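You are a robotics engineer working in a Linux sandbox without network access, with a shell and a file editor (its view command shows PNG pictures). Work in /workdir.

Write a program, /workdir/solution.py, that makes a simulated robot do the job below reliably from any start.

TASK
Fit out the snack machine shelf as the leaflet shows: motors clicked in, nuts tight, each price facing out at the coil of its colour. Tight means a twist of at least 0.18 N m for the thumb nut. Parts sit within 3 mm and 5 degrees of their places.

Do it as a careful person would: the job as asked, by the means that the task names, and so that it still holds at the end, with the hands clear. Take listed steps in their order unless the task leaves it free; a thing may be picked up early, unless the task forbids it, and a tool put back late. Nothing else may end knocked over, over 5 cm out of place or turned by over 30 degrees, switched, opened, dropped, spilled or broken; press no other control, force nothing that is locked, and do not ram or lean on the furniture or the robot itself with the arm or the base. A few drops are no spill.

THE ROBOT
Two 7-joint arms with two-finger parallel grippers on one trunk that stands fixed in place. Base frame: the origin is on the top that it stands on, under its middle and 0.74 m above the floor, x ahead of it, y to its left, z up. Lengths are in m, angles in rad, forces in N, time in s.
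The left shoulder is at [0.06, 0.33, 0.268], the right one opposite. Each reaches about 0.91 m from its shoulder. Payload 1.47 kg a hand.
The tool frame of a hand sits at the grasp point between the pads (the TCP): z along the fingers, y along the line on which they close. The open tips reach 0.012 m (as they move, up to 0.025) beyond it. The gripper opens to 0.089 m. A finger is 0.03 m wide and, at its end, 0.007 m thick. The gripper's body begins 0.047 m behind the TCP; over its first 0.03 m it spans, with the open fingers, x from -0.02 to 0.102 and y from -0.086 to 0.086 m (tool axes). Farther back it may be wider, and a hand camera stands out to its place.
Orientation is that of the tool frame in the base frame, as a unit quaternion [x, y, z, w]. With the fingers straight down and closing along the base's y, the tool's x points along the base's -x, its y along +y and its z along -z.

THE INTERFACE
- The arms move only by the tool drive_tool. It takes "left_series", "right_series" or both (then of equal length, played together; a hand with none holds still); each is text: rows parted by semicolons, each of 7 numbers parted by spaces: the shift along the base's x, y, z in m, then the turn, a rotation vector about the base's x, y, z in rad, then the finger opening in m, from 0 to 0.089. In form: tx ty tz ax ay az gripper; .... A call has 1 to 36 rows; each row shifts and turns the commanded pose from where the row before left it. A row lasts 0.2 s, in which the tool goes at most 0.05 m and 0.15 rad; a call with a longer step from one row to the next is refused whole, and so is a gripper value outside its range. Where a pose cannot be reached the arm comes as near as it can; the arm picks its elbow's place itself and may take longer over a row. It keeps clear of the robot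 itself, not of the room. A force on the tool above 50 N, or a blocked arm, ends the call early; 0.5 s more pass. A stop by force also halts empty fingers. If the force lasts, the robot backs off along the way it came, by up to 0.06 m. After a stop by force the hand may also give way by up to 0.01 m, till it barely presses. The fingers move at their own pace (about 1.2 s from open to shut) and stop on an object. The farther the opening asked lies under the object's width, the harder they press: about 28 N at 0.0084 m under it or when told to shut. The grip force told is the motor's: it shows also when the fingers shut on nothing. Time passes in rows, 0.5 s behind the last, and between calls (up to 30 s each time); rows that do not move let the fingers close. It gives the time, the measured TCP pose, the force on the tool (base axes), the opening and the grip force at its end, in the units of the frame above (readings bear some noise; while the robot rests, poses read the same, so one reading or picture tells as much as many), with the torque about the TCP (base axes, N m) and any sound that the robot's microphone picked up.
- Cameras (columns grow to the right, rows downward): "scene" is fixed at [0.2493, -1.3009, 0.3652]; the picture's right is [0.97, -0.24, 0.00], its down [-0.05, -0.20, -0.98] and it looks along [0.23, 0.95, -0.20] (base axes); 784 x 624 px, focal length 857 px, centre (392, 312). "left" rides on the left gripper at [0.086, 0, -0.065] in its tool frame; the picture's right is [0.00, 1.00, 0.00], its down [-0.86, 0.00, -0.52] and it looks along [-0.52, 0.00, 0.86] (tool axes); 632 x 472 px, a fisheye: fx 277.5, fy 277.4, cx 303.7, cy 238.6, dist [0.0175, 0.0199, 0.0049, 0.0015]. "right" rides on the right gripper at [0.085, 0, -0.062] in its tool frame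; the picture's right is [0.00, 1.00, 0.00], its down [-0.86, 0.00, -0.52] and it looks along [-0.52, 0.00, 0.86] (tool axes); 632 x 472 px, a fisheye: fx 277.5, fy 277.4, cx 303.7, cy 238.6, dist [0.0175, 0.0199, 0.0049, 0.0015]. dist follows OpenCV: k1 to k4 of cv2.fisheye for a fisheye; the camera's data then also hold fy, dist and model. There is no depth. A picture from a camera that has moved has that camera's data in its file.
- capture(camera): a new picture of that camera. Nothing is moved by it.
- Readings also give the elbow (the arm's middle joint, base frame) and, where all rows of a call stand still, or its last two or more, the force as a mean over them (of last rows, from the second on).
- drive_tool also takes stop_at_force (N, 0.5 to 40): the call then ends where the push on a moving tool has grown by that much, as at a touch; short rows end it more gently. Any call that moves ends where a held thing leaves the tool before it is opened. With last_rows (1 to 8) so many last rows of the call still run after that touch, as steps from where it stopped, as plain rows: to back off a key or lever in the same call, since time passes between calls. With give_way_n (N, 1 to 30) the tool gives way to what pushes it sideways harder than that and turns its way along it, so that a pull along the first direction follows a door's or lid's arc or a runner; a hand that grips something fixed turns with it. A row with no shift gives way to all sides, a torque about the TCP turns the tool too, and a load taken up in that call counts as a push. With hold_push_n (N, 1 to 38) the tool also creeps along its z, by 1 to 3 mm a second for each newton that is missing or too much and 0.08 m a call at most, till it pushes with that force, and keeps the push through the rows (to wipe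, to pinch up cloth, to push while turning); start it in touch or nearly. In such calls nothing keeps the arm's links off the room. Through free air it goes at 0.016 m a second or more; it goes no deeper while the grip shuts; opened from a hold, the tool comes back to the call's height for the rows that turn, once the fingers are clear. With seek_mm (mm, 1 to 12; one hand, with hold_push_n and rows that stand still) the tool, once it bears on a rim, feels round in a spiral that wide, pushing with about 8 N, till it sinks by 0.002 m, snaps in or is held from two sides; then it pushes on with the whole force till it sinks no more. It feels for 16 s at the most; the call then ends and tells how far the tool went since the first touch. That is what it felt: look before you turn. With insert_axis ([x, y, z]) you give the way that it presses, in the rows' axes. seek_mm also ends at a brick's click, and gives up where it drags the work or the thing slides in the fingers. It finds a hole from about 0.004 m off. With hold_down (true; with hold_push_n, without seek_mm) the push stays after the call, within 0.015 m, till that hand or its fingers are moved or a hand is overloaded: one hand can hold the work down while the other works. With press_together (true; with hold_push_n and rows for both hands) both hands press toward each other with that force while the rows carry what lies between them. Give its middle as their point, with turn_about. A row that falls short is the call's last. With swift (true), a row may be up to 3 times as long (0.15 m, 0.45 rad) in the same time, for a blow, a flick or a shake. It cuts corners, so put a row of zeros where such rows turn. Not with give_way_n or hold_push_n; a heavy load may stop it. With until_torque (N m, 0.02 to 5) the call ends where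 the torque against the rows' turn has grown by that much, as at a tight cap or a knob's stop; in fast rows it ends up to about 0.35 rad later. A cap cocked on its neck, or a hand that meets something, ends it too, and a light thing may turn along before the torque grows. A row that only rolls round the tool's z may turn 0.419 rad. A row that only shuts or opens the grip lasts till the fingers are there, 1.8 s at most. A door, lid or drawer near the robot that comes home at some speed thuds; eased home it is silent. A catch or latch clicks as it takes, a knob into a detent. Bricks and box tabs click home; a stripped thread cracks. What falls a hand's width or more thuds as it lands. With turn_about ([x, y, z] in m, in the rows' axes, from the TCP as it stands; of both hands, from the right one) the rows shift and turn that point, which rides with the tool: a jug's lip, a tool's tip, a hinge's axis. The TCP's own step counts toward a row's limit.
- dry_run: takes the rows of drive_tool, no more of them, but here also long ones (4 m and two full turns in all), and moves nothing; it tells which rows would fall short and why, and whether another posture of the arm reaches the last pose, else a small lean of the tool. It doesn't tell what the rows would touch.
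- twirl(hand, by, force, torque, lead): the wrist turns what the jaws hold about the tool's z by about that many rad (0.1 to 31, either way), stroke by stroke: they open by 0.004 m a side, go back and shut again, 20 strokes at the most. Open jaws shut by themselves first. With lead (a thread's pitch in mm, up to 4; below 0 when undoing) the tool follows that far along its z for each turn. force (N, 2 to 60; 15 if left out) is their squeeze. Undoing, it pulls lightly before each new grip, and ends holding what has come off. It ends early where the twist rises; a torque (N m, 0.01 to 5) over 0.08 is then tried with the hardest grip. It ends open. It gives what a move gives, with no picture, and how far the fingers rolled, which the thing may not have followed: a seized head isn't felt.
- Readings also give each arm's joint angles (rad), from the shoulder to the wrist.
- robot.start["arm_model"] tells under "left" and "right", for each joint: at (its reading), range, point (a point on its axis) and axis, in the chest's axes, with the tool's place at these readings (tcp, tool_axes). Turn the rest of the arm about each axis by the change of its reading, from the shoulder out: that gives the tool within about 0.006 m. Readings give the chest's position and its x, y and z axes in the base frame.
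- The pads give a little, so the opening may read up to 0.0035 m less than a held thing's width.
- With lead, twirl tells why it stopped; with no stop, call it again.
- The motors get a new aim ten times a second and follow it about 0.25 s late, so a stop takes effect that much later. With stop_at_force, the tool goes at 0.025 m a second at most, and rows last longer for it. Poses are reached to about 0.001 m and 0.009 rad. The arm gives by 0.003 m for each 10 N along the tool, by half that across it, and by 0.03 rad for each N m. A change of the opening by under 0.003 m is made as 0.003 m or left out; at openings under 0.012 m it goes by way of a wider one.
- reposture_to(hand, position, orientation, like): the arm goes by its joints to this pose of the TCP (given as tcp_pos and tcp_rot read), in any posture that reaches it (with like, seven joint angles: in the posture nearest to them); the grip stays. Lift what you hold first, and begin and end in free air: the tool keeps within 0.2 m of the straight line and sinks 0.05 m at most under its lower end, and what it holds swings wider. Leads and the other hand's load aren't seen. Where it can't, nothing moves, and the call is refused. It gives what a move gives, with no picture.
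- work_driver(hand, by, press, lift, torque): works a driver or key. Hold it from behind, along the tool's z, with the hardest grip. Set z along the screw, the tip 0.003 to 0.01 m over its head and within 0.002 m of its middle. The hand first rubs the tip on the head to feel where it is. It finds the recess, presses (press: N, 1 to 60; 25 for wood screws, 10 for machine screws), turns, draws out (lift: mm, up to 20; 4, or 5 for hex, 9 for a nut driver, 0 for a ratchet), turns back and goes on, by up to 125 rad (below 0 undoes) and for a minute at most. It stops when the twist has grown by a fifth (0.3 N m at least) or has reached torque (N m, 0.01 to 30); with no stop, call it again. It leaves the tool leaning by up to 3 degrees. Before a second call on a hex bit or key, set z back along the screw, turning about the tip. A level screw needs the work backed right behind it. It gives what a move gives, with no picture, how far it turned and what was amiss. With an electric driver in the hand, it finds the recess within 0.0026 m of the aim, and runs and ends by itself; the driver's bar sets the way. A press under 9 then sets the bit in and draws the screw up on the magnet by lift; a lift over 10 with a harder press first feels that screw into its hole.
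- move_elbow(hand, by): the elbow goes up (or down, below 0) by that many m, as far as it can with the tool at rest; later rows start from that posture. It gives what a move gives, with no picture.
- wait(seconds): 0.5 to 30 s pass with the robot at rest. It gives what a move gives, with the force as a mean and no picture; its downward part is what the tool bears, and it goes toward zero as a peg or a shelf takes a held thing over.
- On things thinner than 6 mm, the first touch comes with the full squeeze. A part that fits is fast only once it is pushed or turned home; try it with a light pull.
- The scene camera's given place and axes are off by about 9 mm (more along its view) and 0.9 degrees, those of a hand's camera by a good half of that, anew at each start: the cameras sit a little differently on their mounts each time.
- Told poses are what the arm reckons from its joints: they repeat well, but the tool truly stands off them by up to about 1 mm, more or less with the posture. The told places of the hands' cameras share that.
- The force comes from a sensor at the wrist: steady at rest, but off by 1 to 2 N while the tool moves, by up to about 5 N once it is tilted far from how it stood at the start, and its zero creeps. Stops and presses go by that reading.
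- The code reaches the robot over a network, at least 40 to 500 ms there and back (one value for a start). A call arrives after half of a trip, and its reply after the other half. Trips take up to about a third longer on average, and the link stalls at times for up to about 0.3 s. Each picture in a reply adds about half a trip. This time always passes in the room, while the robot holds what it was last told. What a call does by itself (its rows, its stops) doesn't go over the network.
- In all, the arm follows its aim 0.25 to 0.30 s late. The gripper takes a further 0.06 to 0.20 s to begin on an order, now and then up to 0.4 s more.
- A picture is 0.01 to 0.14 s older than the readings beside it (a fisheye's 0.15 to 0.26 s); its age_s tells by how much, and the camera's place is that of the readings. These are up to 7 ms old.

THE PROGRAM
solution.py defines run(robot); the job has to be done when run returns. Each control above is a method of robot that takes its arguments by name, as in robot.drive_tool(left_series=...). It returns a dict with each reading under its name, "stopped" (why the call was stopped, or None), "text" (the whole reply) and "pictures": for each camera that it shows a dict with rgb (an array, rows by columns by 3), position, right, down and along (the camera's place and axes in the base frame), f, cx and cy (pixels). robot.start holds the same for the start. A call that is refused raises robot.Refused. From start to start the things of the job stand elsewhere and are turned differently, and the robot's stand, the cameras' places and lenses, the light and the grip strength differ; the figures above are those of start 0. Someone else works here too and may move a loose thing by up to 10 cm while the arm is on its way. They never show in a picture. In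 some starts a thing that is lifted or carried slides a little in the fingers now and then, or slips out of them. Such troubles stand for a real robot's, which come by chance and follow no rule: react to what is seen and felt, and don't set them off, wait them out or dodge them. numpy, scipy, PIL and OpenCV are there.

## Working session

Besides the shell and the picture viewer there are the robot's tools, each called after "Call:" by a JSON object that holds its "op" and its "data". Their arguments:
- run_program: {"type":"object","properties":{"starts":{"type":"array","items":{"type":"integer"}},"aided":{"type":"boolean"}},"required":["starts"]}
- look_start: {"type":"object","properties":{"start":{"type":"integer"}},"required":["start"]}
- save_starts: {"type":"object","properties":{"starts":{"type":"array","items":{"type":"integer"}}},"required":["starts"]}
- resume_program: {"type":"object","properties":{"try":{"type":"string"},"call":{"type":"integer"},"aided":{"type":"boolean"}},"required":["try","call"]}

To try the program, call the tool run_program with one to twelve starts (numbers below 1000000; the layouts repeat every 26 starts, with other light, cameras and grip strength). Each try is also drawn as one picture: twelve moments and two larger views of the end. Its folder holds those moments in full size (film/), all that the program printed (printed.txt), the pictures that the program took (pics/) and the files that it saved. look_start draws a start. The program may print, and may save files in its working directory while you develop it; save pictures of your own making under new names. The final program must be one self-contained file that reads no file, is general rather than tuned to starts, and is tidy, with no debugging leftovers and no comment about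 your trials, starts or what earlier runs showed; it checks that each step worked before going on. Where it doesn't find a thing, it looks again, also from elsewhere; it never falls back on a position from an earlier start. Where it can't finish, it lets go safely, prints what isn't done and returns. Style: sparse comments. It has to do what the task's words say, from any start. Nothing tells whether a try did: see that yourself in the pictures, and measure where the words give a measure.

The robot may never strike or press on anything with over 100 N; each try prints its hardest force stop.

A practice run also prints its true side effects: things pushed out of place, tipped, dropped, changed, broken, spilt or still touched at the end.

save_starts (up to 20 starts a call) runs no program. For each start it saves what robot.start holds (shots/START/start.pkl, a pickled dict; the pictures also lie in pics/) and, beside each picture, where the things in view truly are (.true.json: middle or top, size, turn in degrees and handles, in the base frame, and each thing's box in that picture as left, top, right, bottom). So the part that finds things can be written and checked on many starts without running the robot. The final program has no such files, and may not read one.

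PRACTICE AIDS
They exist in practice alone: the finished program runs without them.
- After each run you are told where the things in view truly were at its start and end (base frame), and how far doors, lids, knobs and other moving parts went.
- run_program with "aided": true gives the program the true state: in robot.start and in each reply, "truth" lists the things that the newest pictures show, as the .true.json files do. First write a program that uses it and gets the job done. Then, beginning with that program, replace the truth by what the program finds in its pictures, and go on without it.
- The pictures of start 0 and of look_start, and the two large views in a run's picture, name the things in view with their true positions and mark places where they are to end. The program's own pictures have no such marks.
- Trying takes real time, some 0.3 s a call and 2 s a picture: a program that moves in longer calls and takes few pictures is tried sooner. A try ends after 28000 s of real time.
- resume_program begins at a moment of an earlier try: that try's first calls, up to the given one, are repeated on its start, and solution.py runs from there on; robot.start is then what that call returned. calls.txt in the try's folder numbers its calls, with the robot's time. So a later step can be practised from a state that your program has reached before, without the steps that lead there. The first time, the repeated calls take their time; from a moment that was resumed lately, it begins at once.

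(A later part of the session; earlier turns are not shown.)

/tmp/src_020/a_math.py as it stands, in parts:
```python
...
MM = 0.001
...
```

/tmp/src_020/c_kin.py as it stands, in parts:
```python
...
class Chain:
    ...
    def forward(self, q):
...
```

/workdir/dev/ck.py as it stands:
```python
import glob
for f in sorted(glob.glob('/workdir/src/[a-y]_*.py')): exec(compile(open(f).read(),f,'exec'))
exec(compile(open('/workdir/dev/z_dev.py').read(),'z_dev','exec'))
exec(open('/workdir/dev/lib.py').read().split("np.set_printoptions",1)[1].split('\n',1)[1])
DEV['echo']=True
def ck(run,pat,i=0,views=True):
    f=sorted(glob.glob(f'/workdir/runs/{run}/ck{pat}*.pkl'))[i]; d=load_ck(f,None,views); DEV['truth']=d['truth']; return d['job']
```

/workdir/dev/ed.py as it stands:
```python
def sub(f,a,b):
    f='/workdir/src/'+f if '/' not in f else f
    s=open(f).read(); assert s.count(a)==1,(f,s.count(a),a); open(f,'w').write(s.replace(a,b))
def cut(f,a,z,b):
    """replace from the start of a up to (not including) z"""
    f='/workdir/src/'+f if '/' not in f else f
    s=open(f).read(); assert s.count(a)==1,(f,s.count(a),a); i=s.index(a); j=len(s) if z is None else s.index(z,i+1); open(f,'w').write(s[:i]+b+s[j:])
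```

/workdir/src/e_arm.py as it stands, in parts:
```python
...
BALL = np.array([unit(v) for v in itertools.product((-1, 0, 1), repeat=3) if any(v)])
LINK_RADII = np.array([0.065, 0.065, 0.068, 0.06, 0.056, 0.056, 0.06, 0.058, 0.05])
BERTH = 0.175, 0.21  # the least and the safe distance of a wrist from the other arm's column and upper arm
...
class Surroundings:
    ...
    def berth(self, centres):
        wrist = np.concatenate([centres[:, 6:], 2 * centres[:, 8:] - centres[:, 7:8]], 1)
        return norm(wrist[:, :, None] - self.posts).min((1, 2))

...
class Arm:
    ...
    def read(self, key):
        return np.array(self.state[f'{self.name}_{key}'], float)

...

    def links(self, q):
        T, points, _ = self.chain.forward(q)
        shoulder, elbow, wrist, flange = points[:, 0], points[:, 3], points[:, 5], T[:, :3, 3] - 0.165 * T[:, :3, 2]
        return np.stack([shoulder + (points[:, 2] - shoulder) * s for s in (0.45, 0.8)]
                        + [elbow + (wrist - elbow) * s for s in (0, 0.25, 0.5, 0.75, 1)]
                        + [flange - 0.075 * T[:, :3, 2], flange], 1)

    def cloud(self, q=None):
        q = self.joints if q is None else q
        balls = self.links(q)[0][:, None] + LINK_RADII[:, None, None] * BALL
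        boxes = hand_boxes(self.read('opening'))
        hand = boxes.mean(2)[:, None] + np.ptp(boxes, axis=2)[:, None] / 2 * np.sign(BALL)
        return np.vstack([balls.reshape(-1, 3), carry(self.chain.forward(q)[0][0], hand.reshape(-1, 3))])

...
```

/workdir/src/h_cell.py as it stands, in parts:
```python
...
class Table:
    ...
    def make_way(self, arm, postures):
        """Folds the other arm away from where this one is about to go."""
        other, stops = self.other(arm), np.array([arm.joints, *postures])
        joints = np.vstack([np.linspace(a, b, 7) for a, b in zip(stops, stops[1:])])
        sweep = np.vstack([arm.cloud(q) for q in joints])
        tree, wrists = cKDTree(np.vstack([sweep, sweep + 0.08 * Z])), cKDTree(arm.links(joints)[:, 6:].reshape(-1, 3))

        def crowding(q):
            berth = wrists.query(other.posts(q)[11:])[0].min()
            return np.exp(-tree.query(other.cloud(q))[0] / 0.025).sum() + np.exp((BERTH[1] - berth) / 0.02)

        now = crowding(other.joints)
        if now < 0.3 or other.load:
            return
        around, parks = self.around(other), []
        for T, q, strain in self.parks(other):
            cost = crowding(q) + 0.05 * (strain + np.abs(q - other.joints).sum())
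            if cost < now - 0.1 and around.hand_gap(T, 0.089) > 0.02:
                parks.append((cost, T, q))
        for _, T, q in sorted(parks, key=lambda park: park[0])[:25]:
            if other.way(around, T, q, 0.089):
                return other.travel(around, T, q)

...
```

```bash
cd /workdir && cat src/j_act.py src/k_job.py; cat dev/z_dev.py; cat dev/sum.sh
```

```text
# ---------------------------------------------------------------- handling a part

PUSH = {DIVIDER: 8, MOTOR: 5, COVER: 8, NUT: 3, **{kind: 4 for kind in COILS.values()}, **{kind: 12 for kind in TAGS.values()}}


class Errand:
    """One arm takes a part and puts it down again, on the table or in its seat."""

    def __init__(self, table, thing, put):
        self.table, self.thing, self.kind, self.arm, self.put, self.pick = table, thing, thing.kind, put.arm, put, put.pick
        self.anchored, self.returns = put is put.pick, 0
        self.slack = 0.004 if thing.kind is MOTOR else 0.0023

    def blame(self, penalty):
        key = self.arm, self.pick.grasp
        self.thing.failures[key] = self.thing.failures.get(key, 0) + penalty

    def size_up(self):
        """Goes to the part and checks that it and its neighbours are still where they were."""
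        table, thing, arm, pick = self.table, self.thing, self.arm, self.pick
        self.blame(1.5)
        table.make_way(arm, [pick.q, self.put.q])
        arm.travel(table.around(arm), pick.poised, arm.nearby(pick.poised, pick.q), max(pick.gape, 0.05))
        self.blame(-1.5)
        view = table.snap(arm)
        if not table.refit(thing, view):
            table.lose(thing, view)
        table.audit(view, thing)
        if any(t.lost for t in table.parts) or apart(self.kind, thing.pose, pick.pose) > 0.006:
            raise Snag('something has moved')
        pick.pose = thing.pose

    def holding(self):
        width = self.pick.grasp.width
        return max(0.5 * width, width - 0.004) < self.arm.read('opening') < width + 0.003

    def take(self):
        table, thing, arm, pick = self.table, self.thing, self.arm, self.pick
        arm.set_jaw(pick.gape)
        short = arm.close_in(pick.tool, pick.tool[:3, 2], 0.02, 5)
        thing.haunts, arm.sounds = [thing.pose, self.put.pose], ''
        if short < 0.0025:
            arm.set_jaw(0.0)
        if short >= 0.0025 or not self.holding():
            self.blame(2)
            table.lose(thing)
            arm.set_jaw(max(pick.gape, min(arm.read('opening') + 0.006, 0.089)))
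            arm.glide(pick.poised, 0.015)
            raise Snag('the grasp missed')
        off = untwist(inv(arm.pose) @ pick.tool) * (1, 0, 1, 0, 1, 0)
        thing.pose, thing.arm, thing.tilted, arm.load = twist(off) @ inv(pick.grasp.pose), arm, False, thing
        if not self.anchored and arm.feel([moved(arm.aim, 0.012 * Z)], 14):
            self.blame(4)
            self.anchored = True
            raise Snag('it is stuck')

    def bring(self):
        arm, put = self.arm, self.put
        arm.travel(self.table.around(arm), put.hover, arm.nearby(put.hover, put.q))

    def let_go(self, pose):
        thing, arm = self.thing, self.arm
        thing.pose, thing.arm, arm.load = pose, None, None
        arm.set_jaw(max(self.put.gape, min(arm.read('opening'), 0.089)))
        arm.follow(between(arm.aim, arm.aim @ shift(0, 0, -0.015), 0.005)
                   + between(arm.aim @ shift(0, 0, -0.015), arm.aim @ shift(0, 0, -self.put.back), 0.02))
        arm.set_jaw(max(self.put.gape, 0.05))

    def lower(self, seat, push, thorough):
        """Lowers the part into a seat or, with none, onto its rest. Gives the tool's goal and how far short it caught."""
        table, arm, put = self.table, self.arm, self.put
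        side = table.side_view(arm) if thorough else None
        view, target = table.snap(arm), put.pose
        if not self.holding():
            raise Snag('it has slipped out')
        table.gauge_load(view, side)
        if seat is not None:
            table.gauge_shelf(view)
            target = min((table.shelf.pose @ seat @ twin for twin in self.kind.twins), key=lambda T: norm(untwist(inv(T) @ put.pose)[3:]))
        goal = target @ inv(self.thing.pose) @ inv(twist(view.error))
        arm.glide(moved(goal, put.lift * Z), 0.015)
        short = arm.close_in(goal, -Z, min(self.kind.rise, put.lift - 0.012), push, 0.003)
        for _ in range(2):
            aside = (arm.pose - goal)[:3, 3] * (1, 1, 0)
            if short > self.slack and 0.0006 < norm(aside) < 0.003:
                beside = moved(arm.aim, 0.0007 * unit(aside))
                arm.feel([beside, moved(beside, -(short + 0.003) * Z)], push, 0.002)
                short = (arm.pose - goal)[2, 3]
        return goal, short

    def back_up(self, goal):
        self.arm.glide(moved(self.arm.aim, ((goal - self.arm.aim)[2, 3] + self.put.lift) * Z), 0.01)

    def set_down(self):
        for attempt in range(3):
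            goal, short = self.lower(None, 3, attempt > 0)
            if short < 0.003 or attempt == 2:
                break
            self.back_up(goal)
        self.thing.haunts.append(self.put.pose)
        if short >= 0.003:
            self.table.lose(self.thing)
        self.let_go(self.put.pose)

    def give_up(self):
        """Frees the hand: takes the part back to where it came from, unless it has fallen or has to stay."""
        table, thing, arm, pick = self.table, self.thing, self.arm, self.pick
        arm.call('wait', seconds=1.0)
        self.returns += 1
        if self.anchored or self.returns > 3:
            if not self.anchored:
                arm.feel([moved(arm.aim, -thing.cloud[:, 2].min() * Z)], 3)
            table.lose(thing)
            self.let_go(thing.placed)
        elif arm.read('opening') < max(0.5 * pick.grasp.width, pick.grasp.width - 0.006):
            thing.pose, thing.arm, arm.load = thing.placed, None, None
            table.lose(thing)
            arm.drive([moved(arm.aim, 0.01 * Z), moved(arm.aim, 0.03 * Z)], pick.gape)
        else:
            self.put, pick.lift = pick, self.kind.rise + 0.02
            self.bring()
            self.set_down()

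    def fit(self, seat):
        table, thing = self.table, self.thing
        if not self.anchored:
            self.bring()
            self.insert(moved(seat, 0.006 * Z) if self.kind is NUT else seat)
        elif self.kind is MOTOR and not self.click():
            self.blame(4)
            raise Snag('it does not click')
        if self.kind is NUT:
            self.tighten(table.shelf.pose @ seat)
        thing.seat, thing.checked = seat, self.kind is MOTOR or self.put is self.pick
        self.let_go(table.shelf.pose @ seat)
        if not thing.checked:
            table.verify(thing, None if self.kind in THIN else table.snap(self.arm))

    def insert(self, seat):
        arm, kind = self.arm, self.kind
        for attempt in range(5):
            goal, short = self.lower(seat, PUSH[kind], attempt >= (1 if kind in (*THIN, NUT) else 2))
            if short > self.slack and attempt >= {MOTOR: 0, COVER: 1, NUT: 1}.get(kind, 2):
                arm.drive([arm.aim] * 5, hold_push_n=10, seek_mm=2 if kind in COILS.values() else 4, insert_axis=[0, 0, -1])
                short = (arm.pose - goal)[2, 3]
                if self.slack < short < 0.5 * kind.rise:
                    arm.feel([moved(arm.aim, -(short + 0.002) * Z)], PUSH[kind], 0.002)
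                    short = (arm.pose - goal)[2, 3]
            if short <= self.slack and (kind is not MOTOR or self.click()):
                return
            self.back_up(goal)
        self.blame(4)
        raise Snag('it does not go in')

    def click(self):
        arm = self.arm
        for force in (20, 32, 40):
            if 'snap' not in arm.sounds:
                arm.feel([moved(arm.aim, -force * 0.0006 * Z)], force, 0.002)
                arm.drive(between(arm.aim, moved(arm.aim, max((arm.pose - arm.aim)[2, 3], 0) * Z), 0.004))
        self.anchored |= 'snap' in arm.sounds
        return 'snap' in arm.sounds

    def tighten(self, seated):
        """Turns the nut down a few strokes at a time, setting the hand back on the stud's axis in between."""
        arm, self.anchored = self.arm, True
        self.thing.haunts = [moved(seated, rise * Z) for rise in (0, 0.003, 0.006)]
        home = np.r_[arm.pose[:2, 3], seated[2, 3] + 0.008 + tip(self.pick.grasp.width)]
        for _ in range(8):
            stopped = arm.call('twirl', hand=arm.name, by=9, force=20, torque=0.25, lead=1.0) or ''
            arm.catch_up(True)
            if 'torque asked' in stopped:
                return
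            if arm.read('opening') < 0.028:
                break
            arm.jaw = min(float(arm.read('opening')), 0.039)
            arm.feel([hanging(home, heading(arm.pose))], 8, 0.002)
        raise Snag('the nut does not get tight')


# ---------------------------------------------------------------- the job

STEPS = [(kind, shift(*np.array(place) * MM)) for kind, place in (
    *((DIVIDER, (x, -19.3, FLOOR)) for x in (-36, 36)),
    *((MOTOR, (x, 105.7, FLOOR)) for x in LANES.values()),
    *((COILS[colour], (x, 64, 6)) for colour, x in LANES.items()),
    (COVER, (0, STUD_Y, POST_TOP)),
    *((NUT, (x, STUD_Y, 67)) for x in (-36, 36)),
    *((TAGS[colour], (x, POCKET_Y, 9.5)) for colour, x in LANES.items()))]


class Job:
    def __init__(self, robot):
        self.table, self.errand = Table(robot), None

    def pending(self):
        return [(kind, seat) for kind, seat in STEPS
                if not any(t.checked and np.array_equal(t.seat, seat) for t in self.table.parts)]

    def find_lost(self):
        if self.table.shelf.lost:
            self.table.follow_shelf()
        for thing in self.table.parts:
            if thing.lost:
                self.table.locate(thing, thing.middle)

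    def plan(self, kind, seat):
        """The next errand toward a seat, and whether it ends there."""
        seated = self.table.shelf.pose @ seat
        loose = [t for t in self.table.parts if t.kind is kind and t.seat is None]
        for thing in sorted(loose, key=lambda t: tilt(t.pose, seated) + norm(t.middle - seated[:3, 3]) + 0.1 * sum(t.failures.values())):
            planner, (off, angle) = Planner(self.table, thing), misfit(kind, thing.pose, seated)
            stays = angle < 0.2 and (kind is NUT and off < 0.0078 or kind is MOTOR and off < 0.004 and sum(thing.failures.values()) < 4)
            put, final = (planner.in_place(), True) if stays else planner.next_move(seated)
            if put:
                return Errand(self.table, thing, put), final
            thing.failures[None] = thing.failures.get(None, 0) + 0.1
            self.table.lose(thing)
        raise Snag('no way to take it')

    def attempt(self, kind, seat):
        table = self.table
        self.recover()
        self.find_lost()
        for thing in [t for t in table.parts if t.kind is kind and not t.checked]:
            off, angle = misfit(kind, thing.pose, table.shelf.pose @ seat)
            if thing.seat is not None or kind not in (MOTOR, NUT) and off < 0.002 and angle < 0.05:
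                thing.seat, thing.pose = seat, table.shelf.pose @ seat
                return table.verify(thing)
        self.errand, final = self.plan(kind, seat)
        self.errand.size_up()
        self.errand.take()
        if final:
            self.errand.fit(seat)
        else:
            self.errand.bring()
            self.errand.set_down()

    def recover(self):
        if self.errand and self.errand.arm.load:
            self.errand.give_up()

    def prepare(self):
        self.table.survey()
        self.table.find_shelf()
        self.table.take_stock()

    def work(self):
        tries = {}
        while self.pending():
            kind, seat = self.pending()[0]
            tries[id(seat)] = tries.get(id(seat), 0) + 1
            if tries[id(seat)] > 14:
                raise Snag(f'the {kind.name} cannot be fitted')
            try:
                self.attempt(kind, seat)
            except Snag as snag:
                print(f'{kind.name}: {snag}')

    def stand_clear(self):
        for _ in range(5):
            try:
                self.recover()
                for arm in self.table.arms.values():
                    if arm.aim[2, 3] < 0.17:
                        arm.glide(moved(arm.aim, (0.2 - arm.aim[2, 3]) * Z))
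                return
            except Snag as snag:
                print(f'Standing clear: {snag}')


def run(robot):
    job = Job(robot)
    try:
        job.prepare()
        job.work()
    except Snag as snag:
        print(f'Stopped: {snag}')
    job.stand_clear()
    left = [kind.name for kind, _ in job.pending()]
    print('Not done: ' + ', '.join(left) if left else 'All parts are fitted.')


# ================= development only
import io, os, pickle, sys, time, traceback
np.set_printoptions(suppress=True, precision=2, linewidth=200)
KINDS = {k.name: k for k in (SHELF, DIVIDER, MOTOR, COVER, NUT, LEAFLET, RACK, HOLDER, FULL_RACK, COLUMN, MAST, *COILS.values(), *TAGS.values())}
GRASPS = {id(g): (k.name, i) for k in KINDS.values() for i, g in enumerate(k.grasps)}
DEV = dict(calls=0, job=None, views=0, log=None, truth=[])
RESUME = None
cv2.setNumThreads(1)


class Pk(pickle.Pickler):
    def persistent_id(s, o):
        if isinstance(o, Kind): return 'k', o.name
        if isinstance(o, Grasp): return ('g',) + GRASPS[id(o)]
        if isinstance(o, Counted): return 'r',
        if isinstance(o, Chain): return 'c', o.name
        if isinstance(o, View) and s.short: return 'v', o.file, o.arm, o.camera, o.error
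        if isinstance(o, Camera): return 'm', o.name, o.picture, o.error, o.doubt, o.wood
    def reducer_override(s, o):
        if isinstance(o, type) and o.__name__ in ('Job', 'Table', 'Arm', 'Thing', 'Hold', 'Errand'): return eval, ('__import__("builtins").DEVG["%s"]' % o.__name__,)
        return NotImplemented
import builtins; builtins.DEVG = globals()


def load_view(file, arm, camera, error):
    d = pickle.load(open(file, 'rb')); v = View.__new__(View)
    v.camera, v.arm, v.opening, v.told, v.error, v.layers, v.file = camera, arm, d['opening'], d['told'], error, {}, file
    v.other_hand = Thing(hand_kind(d['hand'][0]), d['hand'][1]) if 'hand' in d else Thing(hand_kind(89), shift(0, 0, 5))
    v.image = cv2.imdecode(d['png'], 1); v.name = os.path.basename(file)[:-4]
    wood = camera.wood; camera.wood = d['wood']; develop(v, np.zeros(len(camera.rays), bool)); camera.wood = wood
    return v


def load_ck(file, robot=None, views=True):
    start = pickle.load(open(os.path.dirname(file) + '/model.pkl', 'rb')); cams = {}; memo = {}
    class Up(pickle.Unpickler):
        def persistent_load(s, p):
            if p[0] == 'k': return KINDS[p[1]]
            if p[0] == 'g': return KINDS[p[1]].grasps[p[2]]
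            if p[0] == 'r': return robot
            if p[0] == 'c':
                c = Chain(start['arm_model'][p[1]], frame(np.array(start['chest axes']).T, start['chest position'])); c.name = p[1]; return c
            if p[0] == 'v':
                if p[1] not in memo: memo[p[1]] = load_view(os.path.dirname(file) + '/../' + p[1], *p[2:]) if views else None
                return memo[p[1]]
            if p[0] == 'm':
                if p[1] not in cams:
                    c = cams[p[1]] = Camera(dict(p[2], rgb=np.zeros((472, 632, 3)))); c.name, c.picture, c.error, c.doubt, c.wood = p[1:]
                return cams[p[1]]
    d = Up(open(file, 'rb')).load(); tb = d['job'].table; tb.__dict__.setdefault('floor', 0.0)
    for t in tb.things: t.__dict__.setdefault('refits', 0); t.__dict__.setdefault('checked', t.seat is not None)
    for a in tb.arms.values(): a.__dict__.setdefault('sounds', '')
    return d


def log(*a):
    if DEV['log']: print('%d t%.0f c%.0f' % (DEV['calls'], DEV['job'].table.state['time'] if DEV['job'] else 0, time.process_time()), *a, file=DEV['log'], flush=True)
    elif DEV.get('echo'): print(*a)


def checkpoint(tag, **extra):
    if not DEV['log']: return
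    st = DEV['job'].table.state; keep = {k: st.pop(k) for k in ('pictures', 'arm_model') if k in st}
    p = Pk(open('ck%04d_%s.pkl' % (DEV['calls'], tag), 'wb')); p.short = True
    p.dump(dict(job=DEV['job'], truth=DEV['truth'], **extra)); st.update(keep)


def pstr(T): return '%s r%s' % (np.round(T[:3, 3] * 1000, 1).tolist(), np.round(np.degrees(Rotation.from_matrix(T[:3, :3]).as_rotvec()), 1).tolist())


def vs_truth(thing):
    want = {'red coil': 'red snack', 'yellow coil': 'yellow snack', 'green coil': 'green snack', 'motor': 'coil motor', 'rack of dividers': 'rack'}.get(thing.kind.name, thing.kind.name)
    c = [t for t in DEV['truth'] if want in t['name'] and not (want == 'divider' and 'rack' in t['name'])]
    if not c or thing.arm: return ''
    t = min(c, key=lambda t: norm(thing.middle - t['centre']))
    return 'ERR %s yaw%.0f tilt %.0f/%.0f' % (np.round((thing.middle - t['centre']) * 1000).tolist(), np.degrees(wrap(heading(thing.pose) - np.radians(t['yaw']))), np.degrees(np.arccos(np.clip(thing.pose[2, 2], -1, 1))), t['tilt'])


class Counted:
    def __init__(s, robot): s.robot, s.start, s.Refused = robot, robot.start, robot.Refused
    def __getattr__(s, name):
        def call(**a):
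            DEV['calls'] += 1
            try: r = getattr(s.robot, name)(**a)
            except s.Refused as e:
                log('  !', name, 'REFUSED', str(e)[:200]); raise
            for t in r.get('truth') or []:
                DEV['truth'] = [u for u in DEV['truth'] if u['name'] != t['name'] or norm(np.subtract(u['centre'], t['centre'])) > 0.012] + [t]
            h = a.get('hand') or ('left' if 'left_series' in a else 'right' if 'right_series' in a else None)
            if h:
                log('  .', name[:5], h[0], '%dr' % (a.get(h + '_series', '').count(';') + 1), {k: v for k, v in a.items() if k in ('stop_at_force', 'seek_mm', 'hold_push_n')} or '', np.round(np.array(r[h + '_tcp_pos']) * 1000, 1).tolist(), 'F', r[h + '_wrist_force'], 'op %.1f' % (r[h + '_opening'] * 1000), r.get('heard') or '', (r['stopped'] or '')[:110], r['text'].split('chest axes')[-1].split('\n', 1)[-1].replace('\n', '|')[:150] if name == 'twirl' or 'seek_mm' in a else '')
            return r
        return call


def spy(cls, name, after):
    f = getattr(cls, name)
    def g(s, *a, **k):
        try: r = f(s, *a, **k)
        except Snag as e:
            if not getattr(e, 'told', 0): log('SNAG in', name, e)
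            e.told = 1; raise
        after(s, r, *a); return r
    setattr(cls, name, g)


def before(cls, name, pre):
    f = getattr(cls, name)
    def g(s, *a, **k):
        pre(s, *a); return f(s, *a, **k)
    setattr(cls, name, g)


_camera = Camera.__init__
def _cam(s, picture): _camera(s, picture); s.picture = {k: v for k, v in picture.items() if k != 'rgb'}
Camera.__init__ = _cam


def _snap(s, v, arm):
    if not DEV['log']: return
    arm.camera.name = arm.name; v.file = os.path.basename(os.getcwd()) + '/v%04d.pkl' % DEV['calls']
    pickle.dump(dict(png=cv2.imencode('.png', v.image)[1], told=v.told, hand=(int(round(s.other(arm).read('opening') / MM)), v.other_hand.pose), opening=v.opening, wood=arm.camera.wood), open('../' + v.file, 'wb'))
    log('snap', arm.name); checkpoint('snap')


def held_err(t): return vs_truth(Thing(t.kind, t.placed))
def desc(t): return 'None' if t is None else '%s m%.0f l%.0f e%.2f c%.2f x%.0f %s %s' % (t.kind.name, t.merit, getattr(t, 'lead', -1), t.edge_share, t.colour_share, t.extent, 'TILTED' if t.tilted else '', vs_truth(t) or pstr(t.pose))
def gidx(h): return '%s g%d c%.1f gape%.0f back%.0f' % (h.arm.name, GRASPS[id(h.grasp)][1], h.cost, h.gape * 1000, h.back * 1000)
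spy(Table, 'snap', _snap)
spy(Table, 'search', lambda s, r, *a: log('search', desc(r)))
spy(Table, 'calibrate', lambda s, r, *a: log('calibrate %.2f' % r, vs_truth(s.shelf), [np.round(a.camera.error * 1000, 1).tolist() for a in s.arms.values()]))
spy(Table, 'refit', lambda s, r, t, v: log('refit', r, t.kind.name, pstr(t.pose @ inv(DEV['was'])).split(' r')[1], np.round((t.middle - carry(DEV['was'], t.kind.shape.middle)) * 1000, 1), vs_truth(t)))
before(Table, 'refit', lambda s, t, v: DEV.update(was=t.pose))
before(Table, 'gauge_load', lambda s, v, *a: DEV.update(was=v.arm.load.pose))
spy(Table, 'gauge_load', lambda s, r, v, side=None: log('gauge_load', 'SIDE' if side else '', np.round((v.arm.load.middle - carry(DEV['was'], v.arm.load.kind.shape.middle)) * 1000, 1), pstr(v.arm.load.pose @ inv(DEV['was'])).split(' r')[1], held_err(v.arm.load)))
before(Table, 'gauge_shelf', lambda s, v: DEV.update(was=s.shelf.pose))
spy(Table, 'gauge_shelf', lambda s, r, v: log('gauge_shelf %.2f' % (lambda a, b: a / (b + 1))(*sight(s.shelf, v, s.known()).support()), pstr(inv(DEV['was']) @ s.shelf.pose), 'view', np.round(v.error[:3] * 1000, 1)))
spy(Table, 'lose', lambda s, r, t, *a: log('LOSE', t.kind.name))
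spy(Job, 'plan', lambda s, r, *a: log('PLAN', r[0].kind.name, 'final' if r[1] else 'rest', 'pick', gidx(r[0].pick), 'put', gidx(r[0].put), 'lift%.0f' % (r[0].put.lift * 1000)))
spy(Errand, 'lower', lambda s, r, *a: log('lower short %.1f' % (r[1] * 1000), 'off', np.round((s.arm.pose - r[0])[:3, 3] @ s.table.shelf.pose[:3, :3] * 1000, 1)))
Job.done = property(lambda s: 14 - len(s.pending()))
before(Job, 'attempt', lambda s, *a: (log('ATTEMPT', s.done, a[0].name), checkpoint('try%02d' % s.done)))
spy(Table, 'inspect', lambda s, r, t: log('inspect', desc(r), 'off', np.round((r.middle - t.middle) @ s.shelf.pose[:3, :3] * 1000, 1), pstr(inv(t.pose) @ r.pose).split(' r')[1]))
for _c, _names in ((Errand, 'size_up take bring set_down insert tighten let_go give_up fit'), (Table, 'verify look'), (Job, 'attempt prepare recover find_lost')):
    for _n in _names.split():
        if hasattr(_c, _n): spy(_c, _n, lambda *a: None)
_job = Job.__init__
def _init(s, robot):
    if RESUME:
        ck = load_ck(RESUME, robot); s.__dict__.update(ck['job'].__dict__); DEV['truth'] = ck['truth']
        s.table.state.update({k: v for k, v in robot.start.items() if k != 'pictures'}); s.prepare = lambda: None
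        Job.prepare = lambda s: None; del s.prepare
        DEV['calls'] = int(os.path.basename(RESUME)[2:6]); open('model.pkl', 'wb').write(open(os.path.dirname(RESUME) + '/model.pkl', 'rb').read())
    else:
        _job(s, robot); pickle.dump({k: v for k, v in robot.start.items() if k != 'pictures'}, open('model.pkl', 'wb'))
        for a in s.table.arms.values(): a.chain.name = a.name
    DEV['job'] = s
Job.__init__ = _init
_run = run
def run(robot):
    DEV['log'] = open('log.txt', 'w'); DEV['truth'] = list(robot.start.get('truth') or [])
    try: _run(Counted(robot))
    except Exception: log(traceback.format_exc()); print(traceback.format_exc()[-500:])
    import resource
    log('END done', DEV['job'].done, 'MB', resource.getrusage(0).ru_maxrss // 1024); checkpoint('end')
#!/bin/bash
# compact per-run summary
for r in "$@"; do echo -n "$(basename $r): "; awk '/ATTEMPT/{k=substr($6,1,3); if($8!="")k=substr($6,1,1)"tag"; else if($7=="coil")k=substr($6,1,1)"coil"; if($5!=n){printf " |%s",k; n=$5}} /PLAN/{printf " %s", ($0~/final/)?"F":"r"} /lower short/{ if($6>2.3) printf " %s",$6 } /SIDE/{printf " S"} /seek_mm/{printf " k"} /inspect/{printf "i"} /SNAG/{printf " [%s:%s %s %s@%s]",$6,$(NF-2),$(NF-1),$NF,$1} /END/{print " END",$2,$3,$8}' n=-1 $r/log.txt; done
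```

```bash
cd /workdir && cat dev/t16.py; cat dev/ed.py; python3 -c "
import pickle,numpy as np
np.set_printoptions(precision=3,suppress=True)
d=pickle.load(open('shots/0/start.pkl','rb'))
m=d['arm_model']['left']
for k in m: print(k,np.array(m[k]))
"
```

```text
exec(open('/workdir/dev/ck.py').read())
tiles=[]
for n in map(int,sys.argv[1:]):
    s=pickle.load(open(f'/workdir/shots/{n}/start.pkl','rb')); p=s['pictures']['scene']; img=p['rgb'][...,::-1].copy()
    R=np.c_[p['right'],p['down'],p['along']]
    def pr(P):
        c=(np.array(P)-p['position'])@R; return c[...,:2]/c[...,2:]*p['f']+(p['cx'],p['cy']), c[...,2]
    for name in('left','right'):
        a=Arm(None,dict(s),name); T,pts,ax=a.chain.forward(a.joints)
        for c,r in zip(a.links(a.joints)[0],LINK_RADII):
            u,z=pr(c)
            if z>.1: cv2.circle(img,tuple(u.astype(int)),int(r*p['f']/z),(0,200,0),1)
        for j in(1,3,5):
            for k in(-.1,-.05,0,.05,.1):
                u,z=pr(pts[0,j]+k*ax[0,j])
                if z>.1: cv2.circle(img,tuple(u.astype(int)),3,(0,0,255) if k>0 else (255,0,0) if k<0 else (0,0,0),-1)
        print(n,name,pr(pts[0,3]),np.round(ax[0,3]@R,2))
    cv2.putText(img,str(n),(10,25),0,.8,(0,0,255),2); tiles.append(img)
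cv2.imwrite('v/a.png',np.vstack([np.hstack(tiles[i:i+2]) for i in range(0,len(tiles),2)]))
def sub(f,a,b):
    f='/workdir/src/'+f if '/' not in f else f
    s=open(f).read(); assert s.count(a)==1,(f,s.count(a),a); open(f,'w').write(s.replace(a,b))
def cut(f,a,z,b):
    """replace from the start of a up to (not including) z"""
    f='/workdir/src/'+f if '/' not in f else f
    s=open(f).read(); assert s.count(a)==1,(f,s.count(a),a); i=s.index(a); j=len(s) if z is None else s.index(z,i+1); open(f,'w').write(s[:i]+b+s[j:])
at [ 0.588  0.211  0.154  1.412 -0.032  1.52  -2.402]
range [[-3.054  3.054]
 [-2.025  2.059]
 [-3.054  3.054]
 [-0.052  3.159]
 [-3.054  3.054]
 [-1.658  3.107]
 [-3.054  3.054]]
point [[ 0.06   0.33   0.   ]
 [ 0.06   0.33   0.   ]
 [ 0.111  0.296  0.286]
 [ 0.149  0.261  0.276]
 [ 0.406  0.03   0.336]
 [ 0.406  0.03   0.336]
 [ 0.462 -0.021  0.239]]
axis [[ 0.     0.    -1.   ]
 [ 0.554  0.832  0.   ]
 [-0.175  0.116 -0.978]
 [ 0.672  0.739 -0.032]
 [-0.738  0.673  0.05 ]
 [ 0.674  0.739  0.   ]
 [-0.     0.     1.   ]]
slides [False False False False False False False]
tcp [ 0.462 -0.021  0.089]
tool_axes [[-1. -0. -0.]
 [-0.  1. -0.]
 [ 0. -0. -1.]]
```

```bash
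cd /workdir && cat dev/sim.py dev/simall.sh dev/ck.py; ls runs | tail -30
```

```text
"""kinematic dry run of the job: sim.py first step"""
exec(open('/workdir/dev/ck.py').read())
DEV['echo']=False
class Sim:
    class Refused(Exception): pass
    def __init__(s,start): s.start=start; s.time=0; s.notes=[]
    def attach(s,tb):
        s.tb=tb; s.q={n:a.joints for n,a in tb.arms.items()}; s.cmd={n:a.aim for n,a in tb.arms.items()}; s.op={n:float(a.read('opening')) for n,a in tb.arms.items()}; s.width=.02
    def reply(s,h,**k):
        T=s.cmd[h]; return {'time':s.time,'stopped':None,h+'_tcp_pos':T[:3,3],h+'_tcp_rot':Rotation.from_matrix(T[:3,:3]).as_quat(),h+'_joint angles':s.q[h],h+'_opening':s.op[h],h+'_wrist_force':np.zeros(3),**k}
    def check(s,h,poses,qs,what):
        a=s.tb.arms[h]; ar=s.tb.around(a,getattr(s,'target',None)); ar.floor=0
        g=min(ar.hand_gap(T,s.op[h]) for T in poses); l=ar.links_gap(a.links(np.array(qs))).min(); m=1
        if a.load:
            sh=a.load.kind.shape
            for T in poses:
                P=ar.points[:,np.abs(ar.points[0]-T[0,3])<.2].T; P=carry(inv(T@a.load.pose),P); P=P[norm(P-sh.middle)<sh.radius+.01]
                if len(P): m=min(m,sh.gap(P).min(),*([cKDTree(sh.wire).query(P)[0].min()-.002] if len(sh.wire) else []))
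        if g<.001 or l<0 or m<.002: s.notes.append('%s(%s h%.0f l%.0f m%.0f)'%(what,h[0],g*1e3,l*1e3,min(m,.099)*1e3))
    def drive_tool(s,left_series=None,right_series=None,**o):
        for h,ser in(('left',left_series),('right',right_series)):
            if not ser: continue
            a=s.tb.arms[h]; poses=[]; qs=[]; rows=np.array([r.split() for r in ser.split(';')],float)
            assert len(rows)<=36 and norm(rows[:,:3]).max()<=.05 and norm(rows[:,3:6]).max()<=.15
            for r in rows:
                T=s.cmd[h]; N=frame(Rotation.from_rotvec(r[3:6]).as_matrix()@T[:3,:3],T[:3,3]+r[:3])
                for P in between(T,N,.008,.05):
                    q,ok=a.chain.settle(P[None],s.q[h][None])
                    if not ok[0] or a.chain.room(q).min()<0: s.notes.append('UNREACH%s'%q[0].round(1)); return s.reply(h,stopped='unreachable')
                    s.q[h]=q[0]; poses.append(P); qs.append(q[0])
                s.cmd[h]=N; s.time+=.2
            if not o and norm(poses[0][:3,3]-poses[-1][:3,3])>.03 and norm(poses[0][:2,3]-poses[-1][:2,3])>.004:
                k=[i for i,P in enumerate(poses) if norm(P[:2,3]-poses[0][:2,3])>.002]
                s.check(h,[poses[i] for i in k],[qs[i] for i in k],'drive')
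            s.op[h]=rows[-1,6] or s.width
            return s.reply(h,heard='snap')
    def reposture_to(s,hand,position,orientation,like):
        a=s.tb.arms[hand]; qs=np.linspace(s.q[hand],like,40); s.check(hand,a.chain.forward(qs)[0],qs,'repos')
        s.cmd[hand]=frame(Rotation.from_quat(orientation).as_matrix(),position); s.q[hand]=np.array(like); s.time+=3; return s.reply(hand)
    def twirl(s,hand,**k): return s.reply(hand,stopped='the torque asked for')
    def wait(s,seconds): return {'stopped':None}
def stub():
    def vf(s,t,v=None):
        if t.kind in THIN: s.views=[]; s.look(t.middle,.16+.4*t.kind.shape.radius,t.pose[:3,:3]@(X if t.kind is DIVIDER else -Y)); s.robot.notes.append('v%.1f'%abs((s.last.pose@MOUNT)[:3,2]@t.pose[:3,:3]@(X if t.kind is DIVIDER else -Y)))
        t.checked=True
    Table.verify=vf; Table.line_up=lambda *a:None
    def sv(e,seat,push,th):
        if e.kind in THIN:
            v=e.table.side_view(e.arm); e.table.robot.notes.append('s%.1f/%.0f'%(abs((v.arm_pose@MOUNT)[:3,2]@e.arm.pose[:3,1]),100*norm((v.arm_pose@MOUNT)[:3,3]-e.arm.pose[:3,3])) if v else 'NOSIDE')
    before(Errand,'lower',sv)
    Table.snap=lambda s,a:(setattr(s,'last',a),type('V',(),dict(error=np.zeros(6),arm=a,arm_pose=a.pose)))[1]
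    Table.refit=lambda *a:True; Table.audit=Table.gauge_load=lambda *a:None
    def gs(s,v):
        for t in s.parts:
            if t.seat is not None: t.pose=s.shelf.pose@t.seat
    Table.gauge_shelf=gs
    def pre(e): r=e.table.robot; r.width=e.pick.grasp.width; r.target=e.thing
    before(Errand,'take',pre)
    spy(Job,'plan',lambda s,r,*a:s.table.robot.notes.append('%s%.0f'%(r[0].arm.name[0].upper() if r[1] else r[0].arm.name[0],r[0].put.cost)))
def from_survey(f):
    n=int(f.split('start')[1].split('/')[0]); cams,views,things,D=load_fitted(f); cache=f.replace('survey','sides')
    if not os.path.exists(cache):
        sv=[v for v in views if v.name[1]=='s']
        for v in sv: develop(v,(v.scenery([])[1]!=UNSEEN)&(norm(ground(v)-(.35,-.25))<.5))
        pickle.dump(table_sides(sv,np.array([(.06,.33),(.06,-.33)])),open(cache,'wb'))
    r=Sim(pickle.load(open(f'/workdir/shots/{n}/start.pkl','rb'))); job=Job.__new__(Job); _job(job,r); tb=job.table; tb.sides=pickle.load(open(cache,'rb'))
    th=[true_thing(t) for t in D['truth']]; th=[t for i,t in enumerate(th) if t.kind not in(RACK,HOLDER) and not any(u.kind is t.kind and norm(u.middle-t.middle)<.01 for u in th[:i])]
    dv=[t for t in th if t.kind is DIVIDER]; tg=[t for t in th if t.kind in TAGS.values()]
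    tb.parts=[t for t in th if t.kind not in(SHELF,LEAFLET)]; tb.shelf=[t for t in th if t.kind is SHELF][0]; lf=[t for t in th if t.kind is LEAFLET][0]
    if dv: th.append(Thing(RACK,planar(*np.mean([t.pose[:2,3] for t in dv],0),heading(dv[0].pose))))
    th.append(Thing(HOLDER,planar(*np.median([t.middle[:2] for t in tg],0),heading(tg[0].pose))))
    tb.things+=th; tb.stocked=True; tb.floor=0; tb.walls=walls_round(tb.sides); r.attach(tb); return n,job
def from_ck(f):
    r=Sim(None); job=load_ck(f,r,False)['job']; job.table.views=[]; r.attach(job.table); return int(f.split('start')[1].split('/')[0]),job
def dry(n,job,until=14):
    tb=job.table; r=tb.robot; out=[]; t0=time.time(); builtins.print,pr=(lambda *a:r.notes.append('['+str(a[0]).split(': ')[-1]+']')),print
    while job.done<until:
        kind,seat=STEPS[job.done]; r.notes=[]
        try:
            for _ in range(5):
                try: job.attempt(kind,seat)
                except Snag as e: print(e)
                if STEPS[job.done%14][1] is not seat: break
            else: raise Snag
        except Snag as e:
            r.notes=r.notes[:6]+['FAIL']; c=[t for t in tb.parts if t.kind is kind and t.seat is None]
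            for a in tb.arms.values():
                if a.load: a.load.arm=None; a.load=None
            if c: c[0].seat=seat; c[0].pose=tb.shelf.pose@seat; c[0].lost=False; c[0].checked=True
            else: break
        out.append(kind.name.split()[-1][:3]+':'+','.join(r.notes))
    builtins.print=pr; print(n,'%.0fs'%(time.time()-t0),*out,flush=True)
if __name__=='__main__':
    stub()
    for f in SURVEYS[int(sys.argv[1])::int(sys.argv[2])]: dry(*from_survey(f))
#!/bin/bash
cd /workdir; export OMP_NUM_THREADS=1; (timeout 1500 python3 dev/sim.py 0 2 $1 > /tmp/a.txt 2>&1 & timeout 1500 python3 dev/sim.py 1 2 $1 > /tmp/b.txt 2>&1; wait); (grep -h "^[0-9]" /tmp/a.txt /tmp/b.txt | sort -n; grep -v "^[0-9]" /tmp/a.txt | tail -4;  grep -v "^[0-9]" /tmp/b.txt | tail -4) | cut -c1-420
import glob
for f in sorted(glob.glob('/workdir/src/[a-y]_*.py')): exec(compile(open(f).read(),f,'exec'))
exec(compile(open('/workdir/dev/z_dev.py').read(),'z_dev','exec'))
exec(open('/workdir/dev/lib.py').read().split("np.set_printoptions",1)[1].split('\n',1)[1])
DEV['echo']=True
def ck(run,pat,i=0,views=True):
    f=sorted(glob.glob(f'/workdir/runs/{run}/ck{pat}*.pkl'))[i]; d=load_ck(f,None,views); DEV['truth']=d['truth']; return d['job']
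015_start2
015_start3
015_start4
015_start5
015_start6
015_start7
015_start8
015_start9
016_start0
016_start20
017_start0
017_start2
017_start20
017_start3
017_start5
017_start6
018_start6
019_start2
020_start1
020_start10
020_start12
020_start4
020_start7
020_start8
021_start32
021_start35
021_start36
021_start39
021_start40
021_start41
```

```bash
cd /workdir && cp -r src /tmp/src_021 && python3 - <<'E'
exec(open('/workdir/dev/ed.py').read())
sub('e_arm.py',"LINK_RADII = np.array([0.065, 0.065, 0.068, 0.06, 0.056, 0.056, 0.06, 0.058, 0.05])",
"LINK_RADII = np.array([55, 50, 65, 65, 68, 52, 60, 50, 56, 48, 56, 45, 45, 60, 58, 50]) * MM")
cut('e_arm.py',"    def links(self, q):","    def cloud(self",'''    def links(self, q):
        """The centres of balls that cover the arm; the last three are its wrist."""
        T, points, axes = self.chain.forward(q)
        shoulder, elbow, wrist, flange = points[:, 0], points[:, 3], points[:, 5], T[:, :3, 3] - 0.165 * T[:, :3, 2]
        upper = [shoulder + (points[:, 2] - shoulder) * along + axes[:, 1] * aside
                 for along, aside in ((0, 0.052), (0.3, 0.04), (0.45, 0), (0.8, 0))]
        fore = [elbow + (wrist - elbow) * along - axes[:, 3] * aside
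                for along, aside in ((0, 0), (0, 0.066), (0.25, 0), (0.22, 0.062), (0.5, 0), (0.42, 0.035), (0.75, 0))]
        bulge = [wrist + axes[:, 4] * back - axes[:, 5] * 0.04 for back in (0.085, 0)]
        return np.stack(upper + fore + bulge + [wrist, flange - 0.075 * T[:, :3, 2], flange], 1)

''')
sub('e_arm.py',"np.concatenate([centres[:, 6:], 2 * centres[:, 8:] - centres[:, 7:8]], 1)","np.concatenate([centres[:, -3:], 2 * centres[:, -1:] - centres[:, -2:-1]], 1)")
sub('h_cell.py',"arm.links(joints)[:, 6:]","arm.links(joints)[:, -3:]")
E
grep -n "links(\|LINK_RADII" src/*.py dev/*.py | grep -v "^dev/t" | cut -c1-150; python3 dev/t16.py 9 19 8 24 >/dev/null
```

```text
src/e_arm.py:14:LINK_RADII = np.array([55, 50, 65, 65, 68, 52, 60, 50, 56, 48, 56, 45, 45, 60, 58, 50]) * MM
src/e_arm.py:99:        return (np.minimum(gaps, walls) - LINK_RADII).min(-1)
src/e_arm.py:129:    def links(self, q):
src/e_arm.py:142:        balls = self.links(q)[0][:, None] + LINK_RADII[:, None, None] * BALL
src/e_arm.py:156:                gap = around.links_gap(self.links(q)) if around else 1.0
src/e_arm.py:201:        elbow_room = min(0.005, around.links_gap(self.links(q0))[0] - 0.003)
src/e_arm.py:202:        berth = min(BERTH[1], around.berth(self.links([q0, q1])).min() - 0.006)
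src/e_arm.py:205:            centres = self.links(joints)
src/h_cell.py:81:        tree, wrists = cKDTree(np.vstack([sweep, sweep + 0.08 * Z])), cKDTree(arm.links(joints)[:, -3:].reshape(-1, 3))
src/h_cell.py:106:                if strain < np.inf and room.links_gap(arm.links(q))[0] > 0.008]
src/h_cell.py:140:            usable = (costs < np.inf) & (arounds[a].berth(a.links(joints)) > BERTH[1])
src/i_plan.py:40:    berth = around.berth(arm.links(hold.q))[0]
src/i_plan.py:53:    found &= (around.links_gap(arm.links(joints)) > 0.005) & [around.hand_gap(W, 0.05, 0.007) > 0.006 for W in tools]
dev/s1.py:39:                c=c+[(A.hand_gap(T,.089)<.02)*99+sum(4*np.exp(-(wrap(y-u)/1.)**2) for u in used) for y,T in cand]+.15*np.abs(q-a.joints).
dev/sim.py:13:        g=min(ar.hand_gap(T,s.op[h]) for T in poses); l=ar.links_gap(a.links(np.array(qs))).min(); m=1
```

View /workdir/v/a.png

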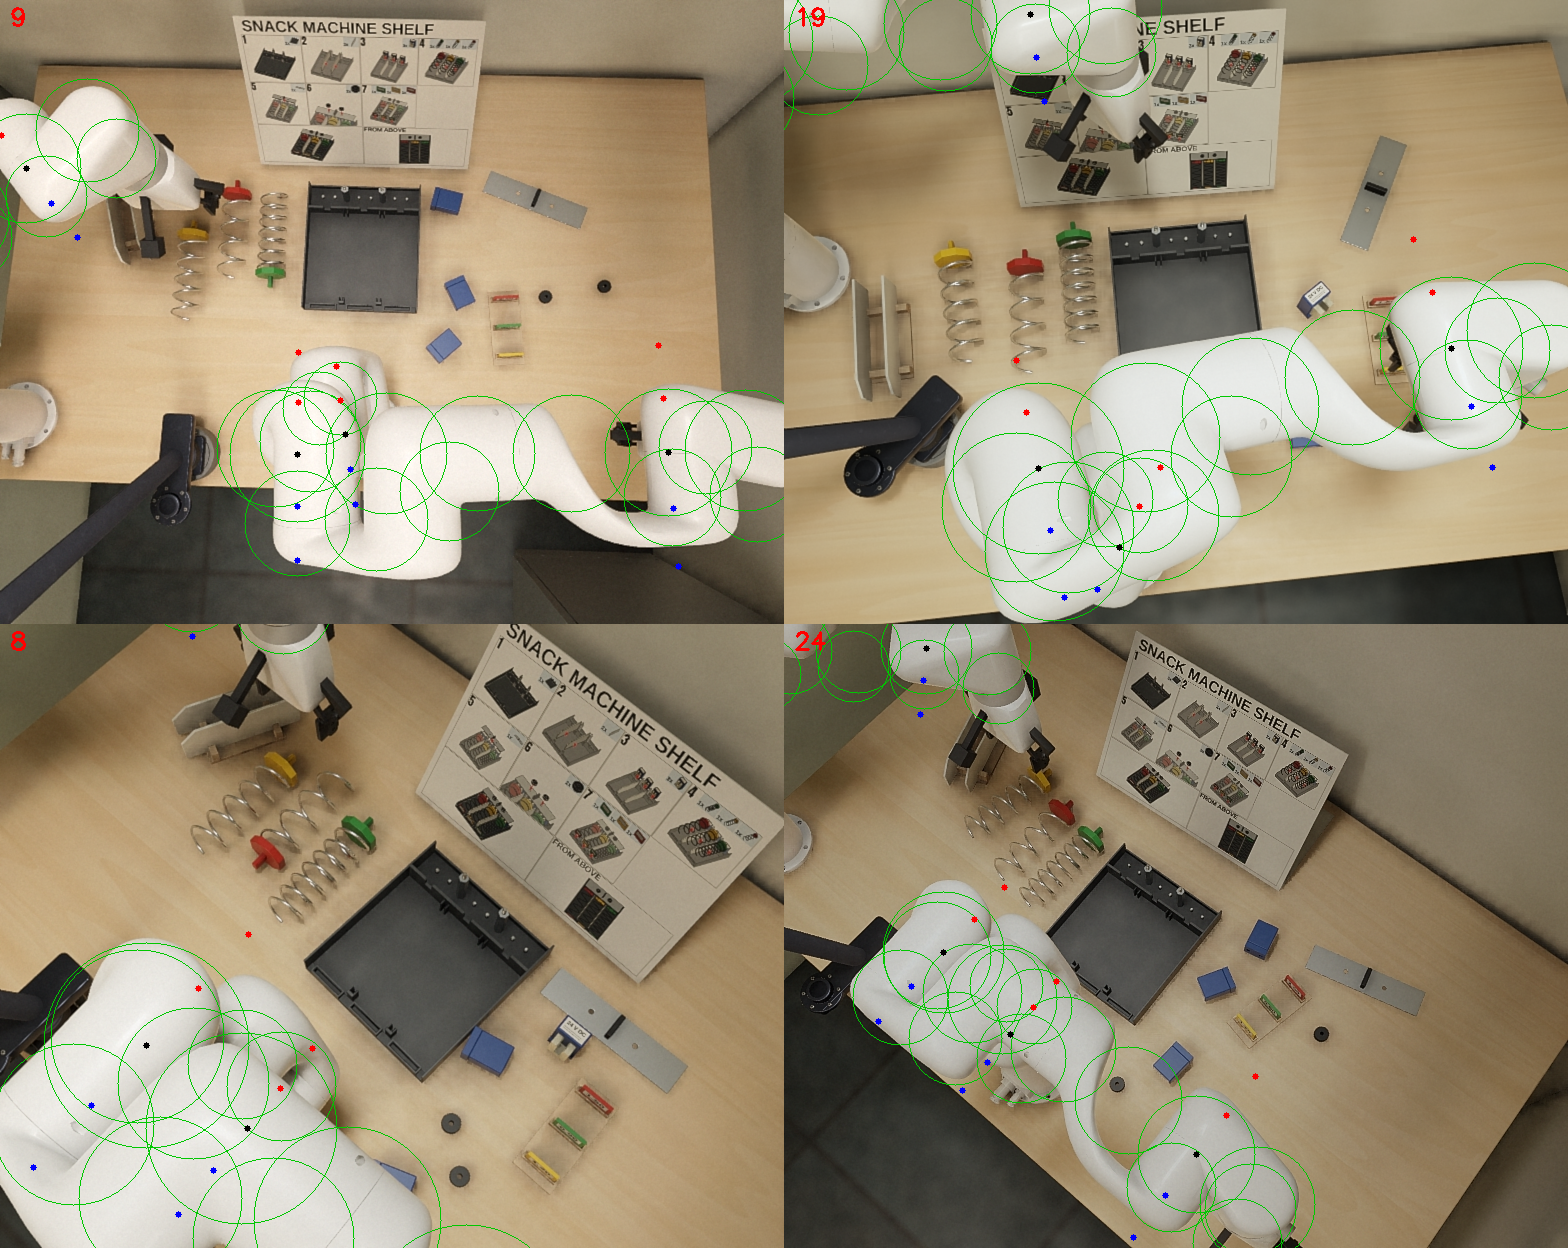

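```bash
cd /workdir && python3 - <<'E'
exec(open('/workdir/dev/ed.py').read())
sub('e_arm.py',"[55, 50, 65, 65, 68, 52, 60, 50, 56, 48, 56, 45, 45, 60, 58, 50]","[55, 50, 65, 65, 66, 54, 54, 54, 54, 50, 46, 46, 48, 60, 58, 50]")
cut('e_arm.py',"        fore = [elbow +","        return np.stack(upper",'''        bend = wrist + axes[:, 4] * 0.265
        fore = [elbow + (bend - elbow) * along - axes[:, 3] * aside
                for along, aside in ((0, 0), (0, 0.064), (0.5, 0.062), (1, 0.055), (1, 0))]
        fore += [wrist + axes[:, 4] * back - axes[:, 5] * aside for back, aside in ((0.19, 0), (0.13, 0.015), (0.07, 0.05), (0, 0.042))]
''')
sub('e_arm.py',"upper + fore + bulge + [","upper + fore + [")
E
python3 dev/t16.py 9 19 3 24 >/dev/null
```

```text
(no output)
```

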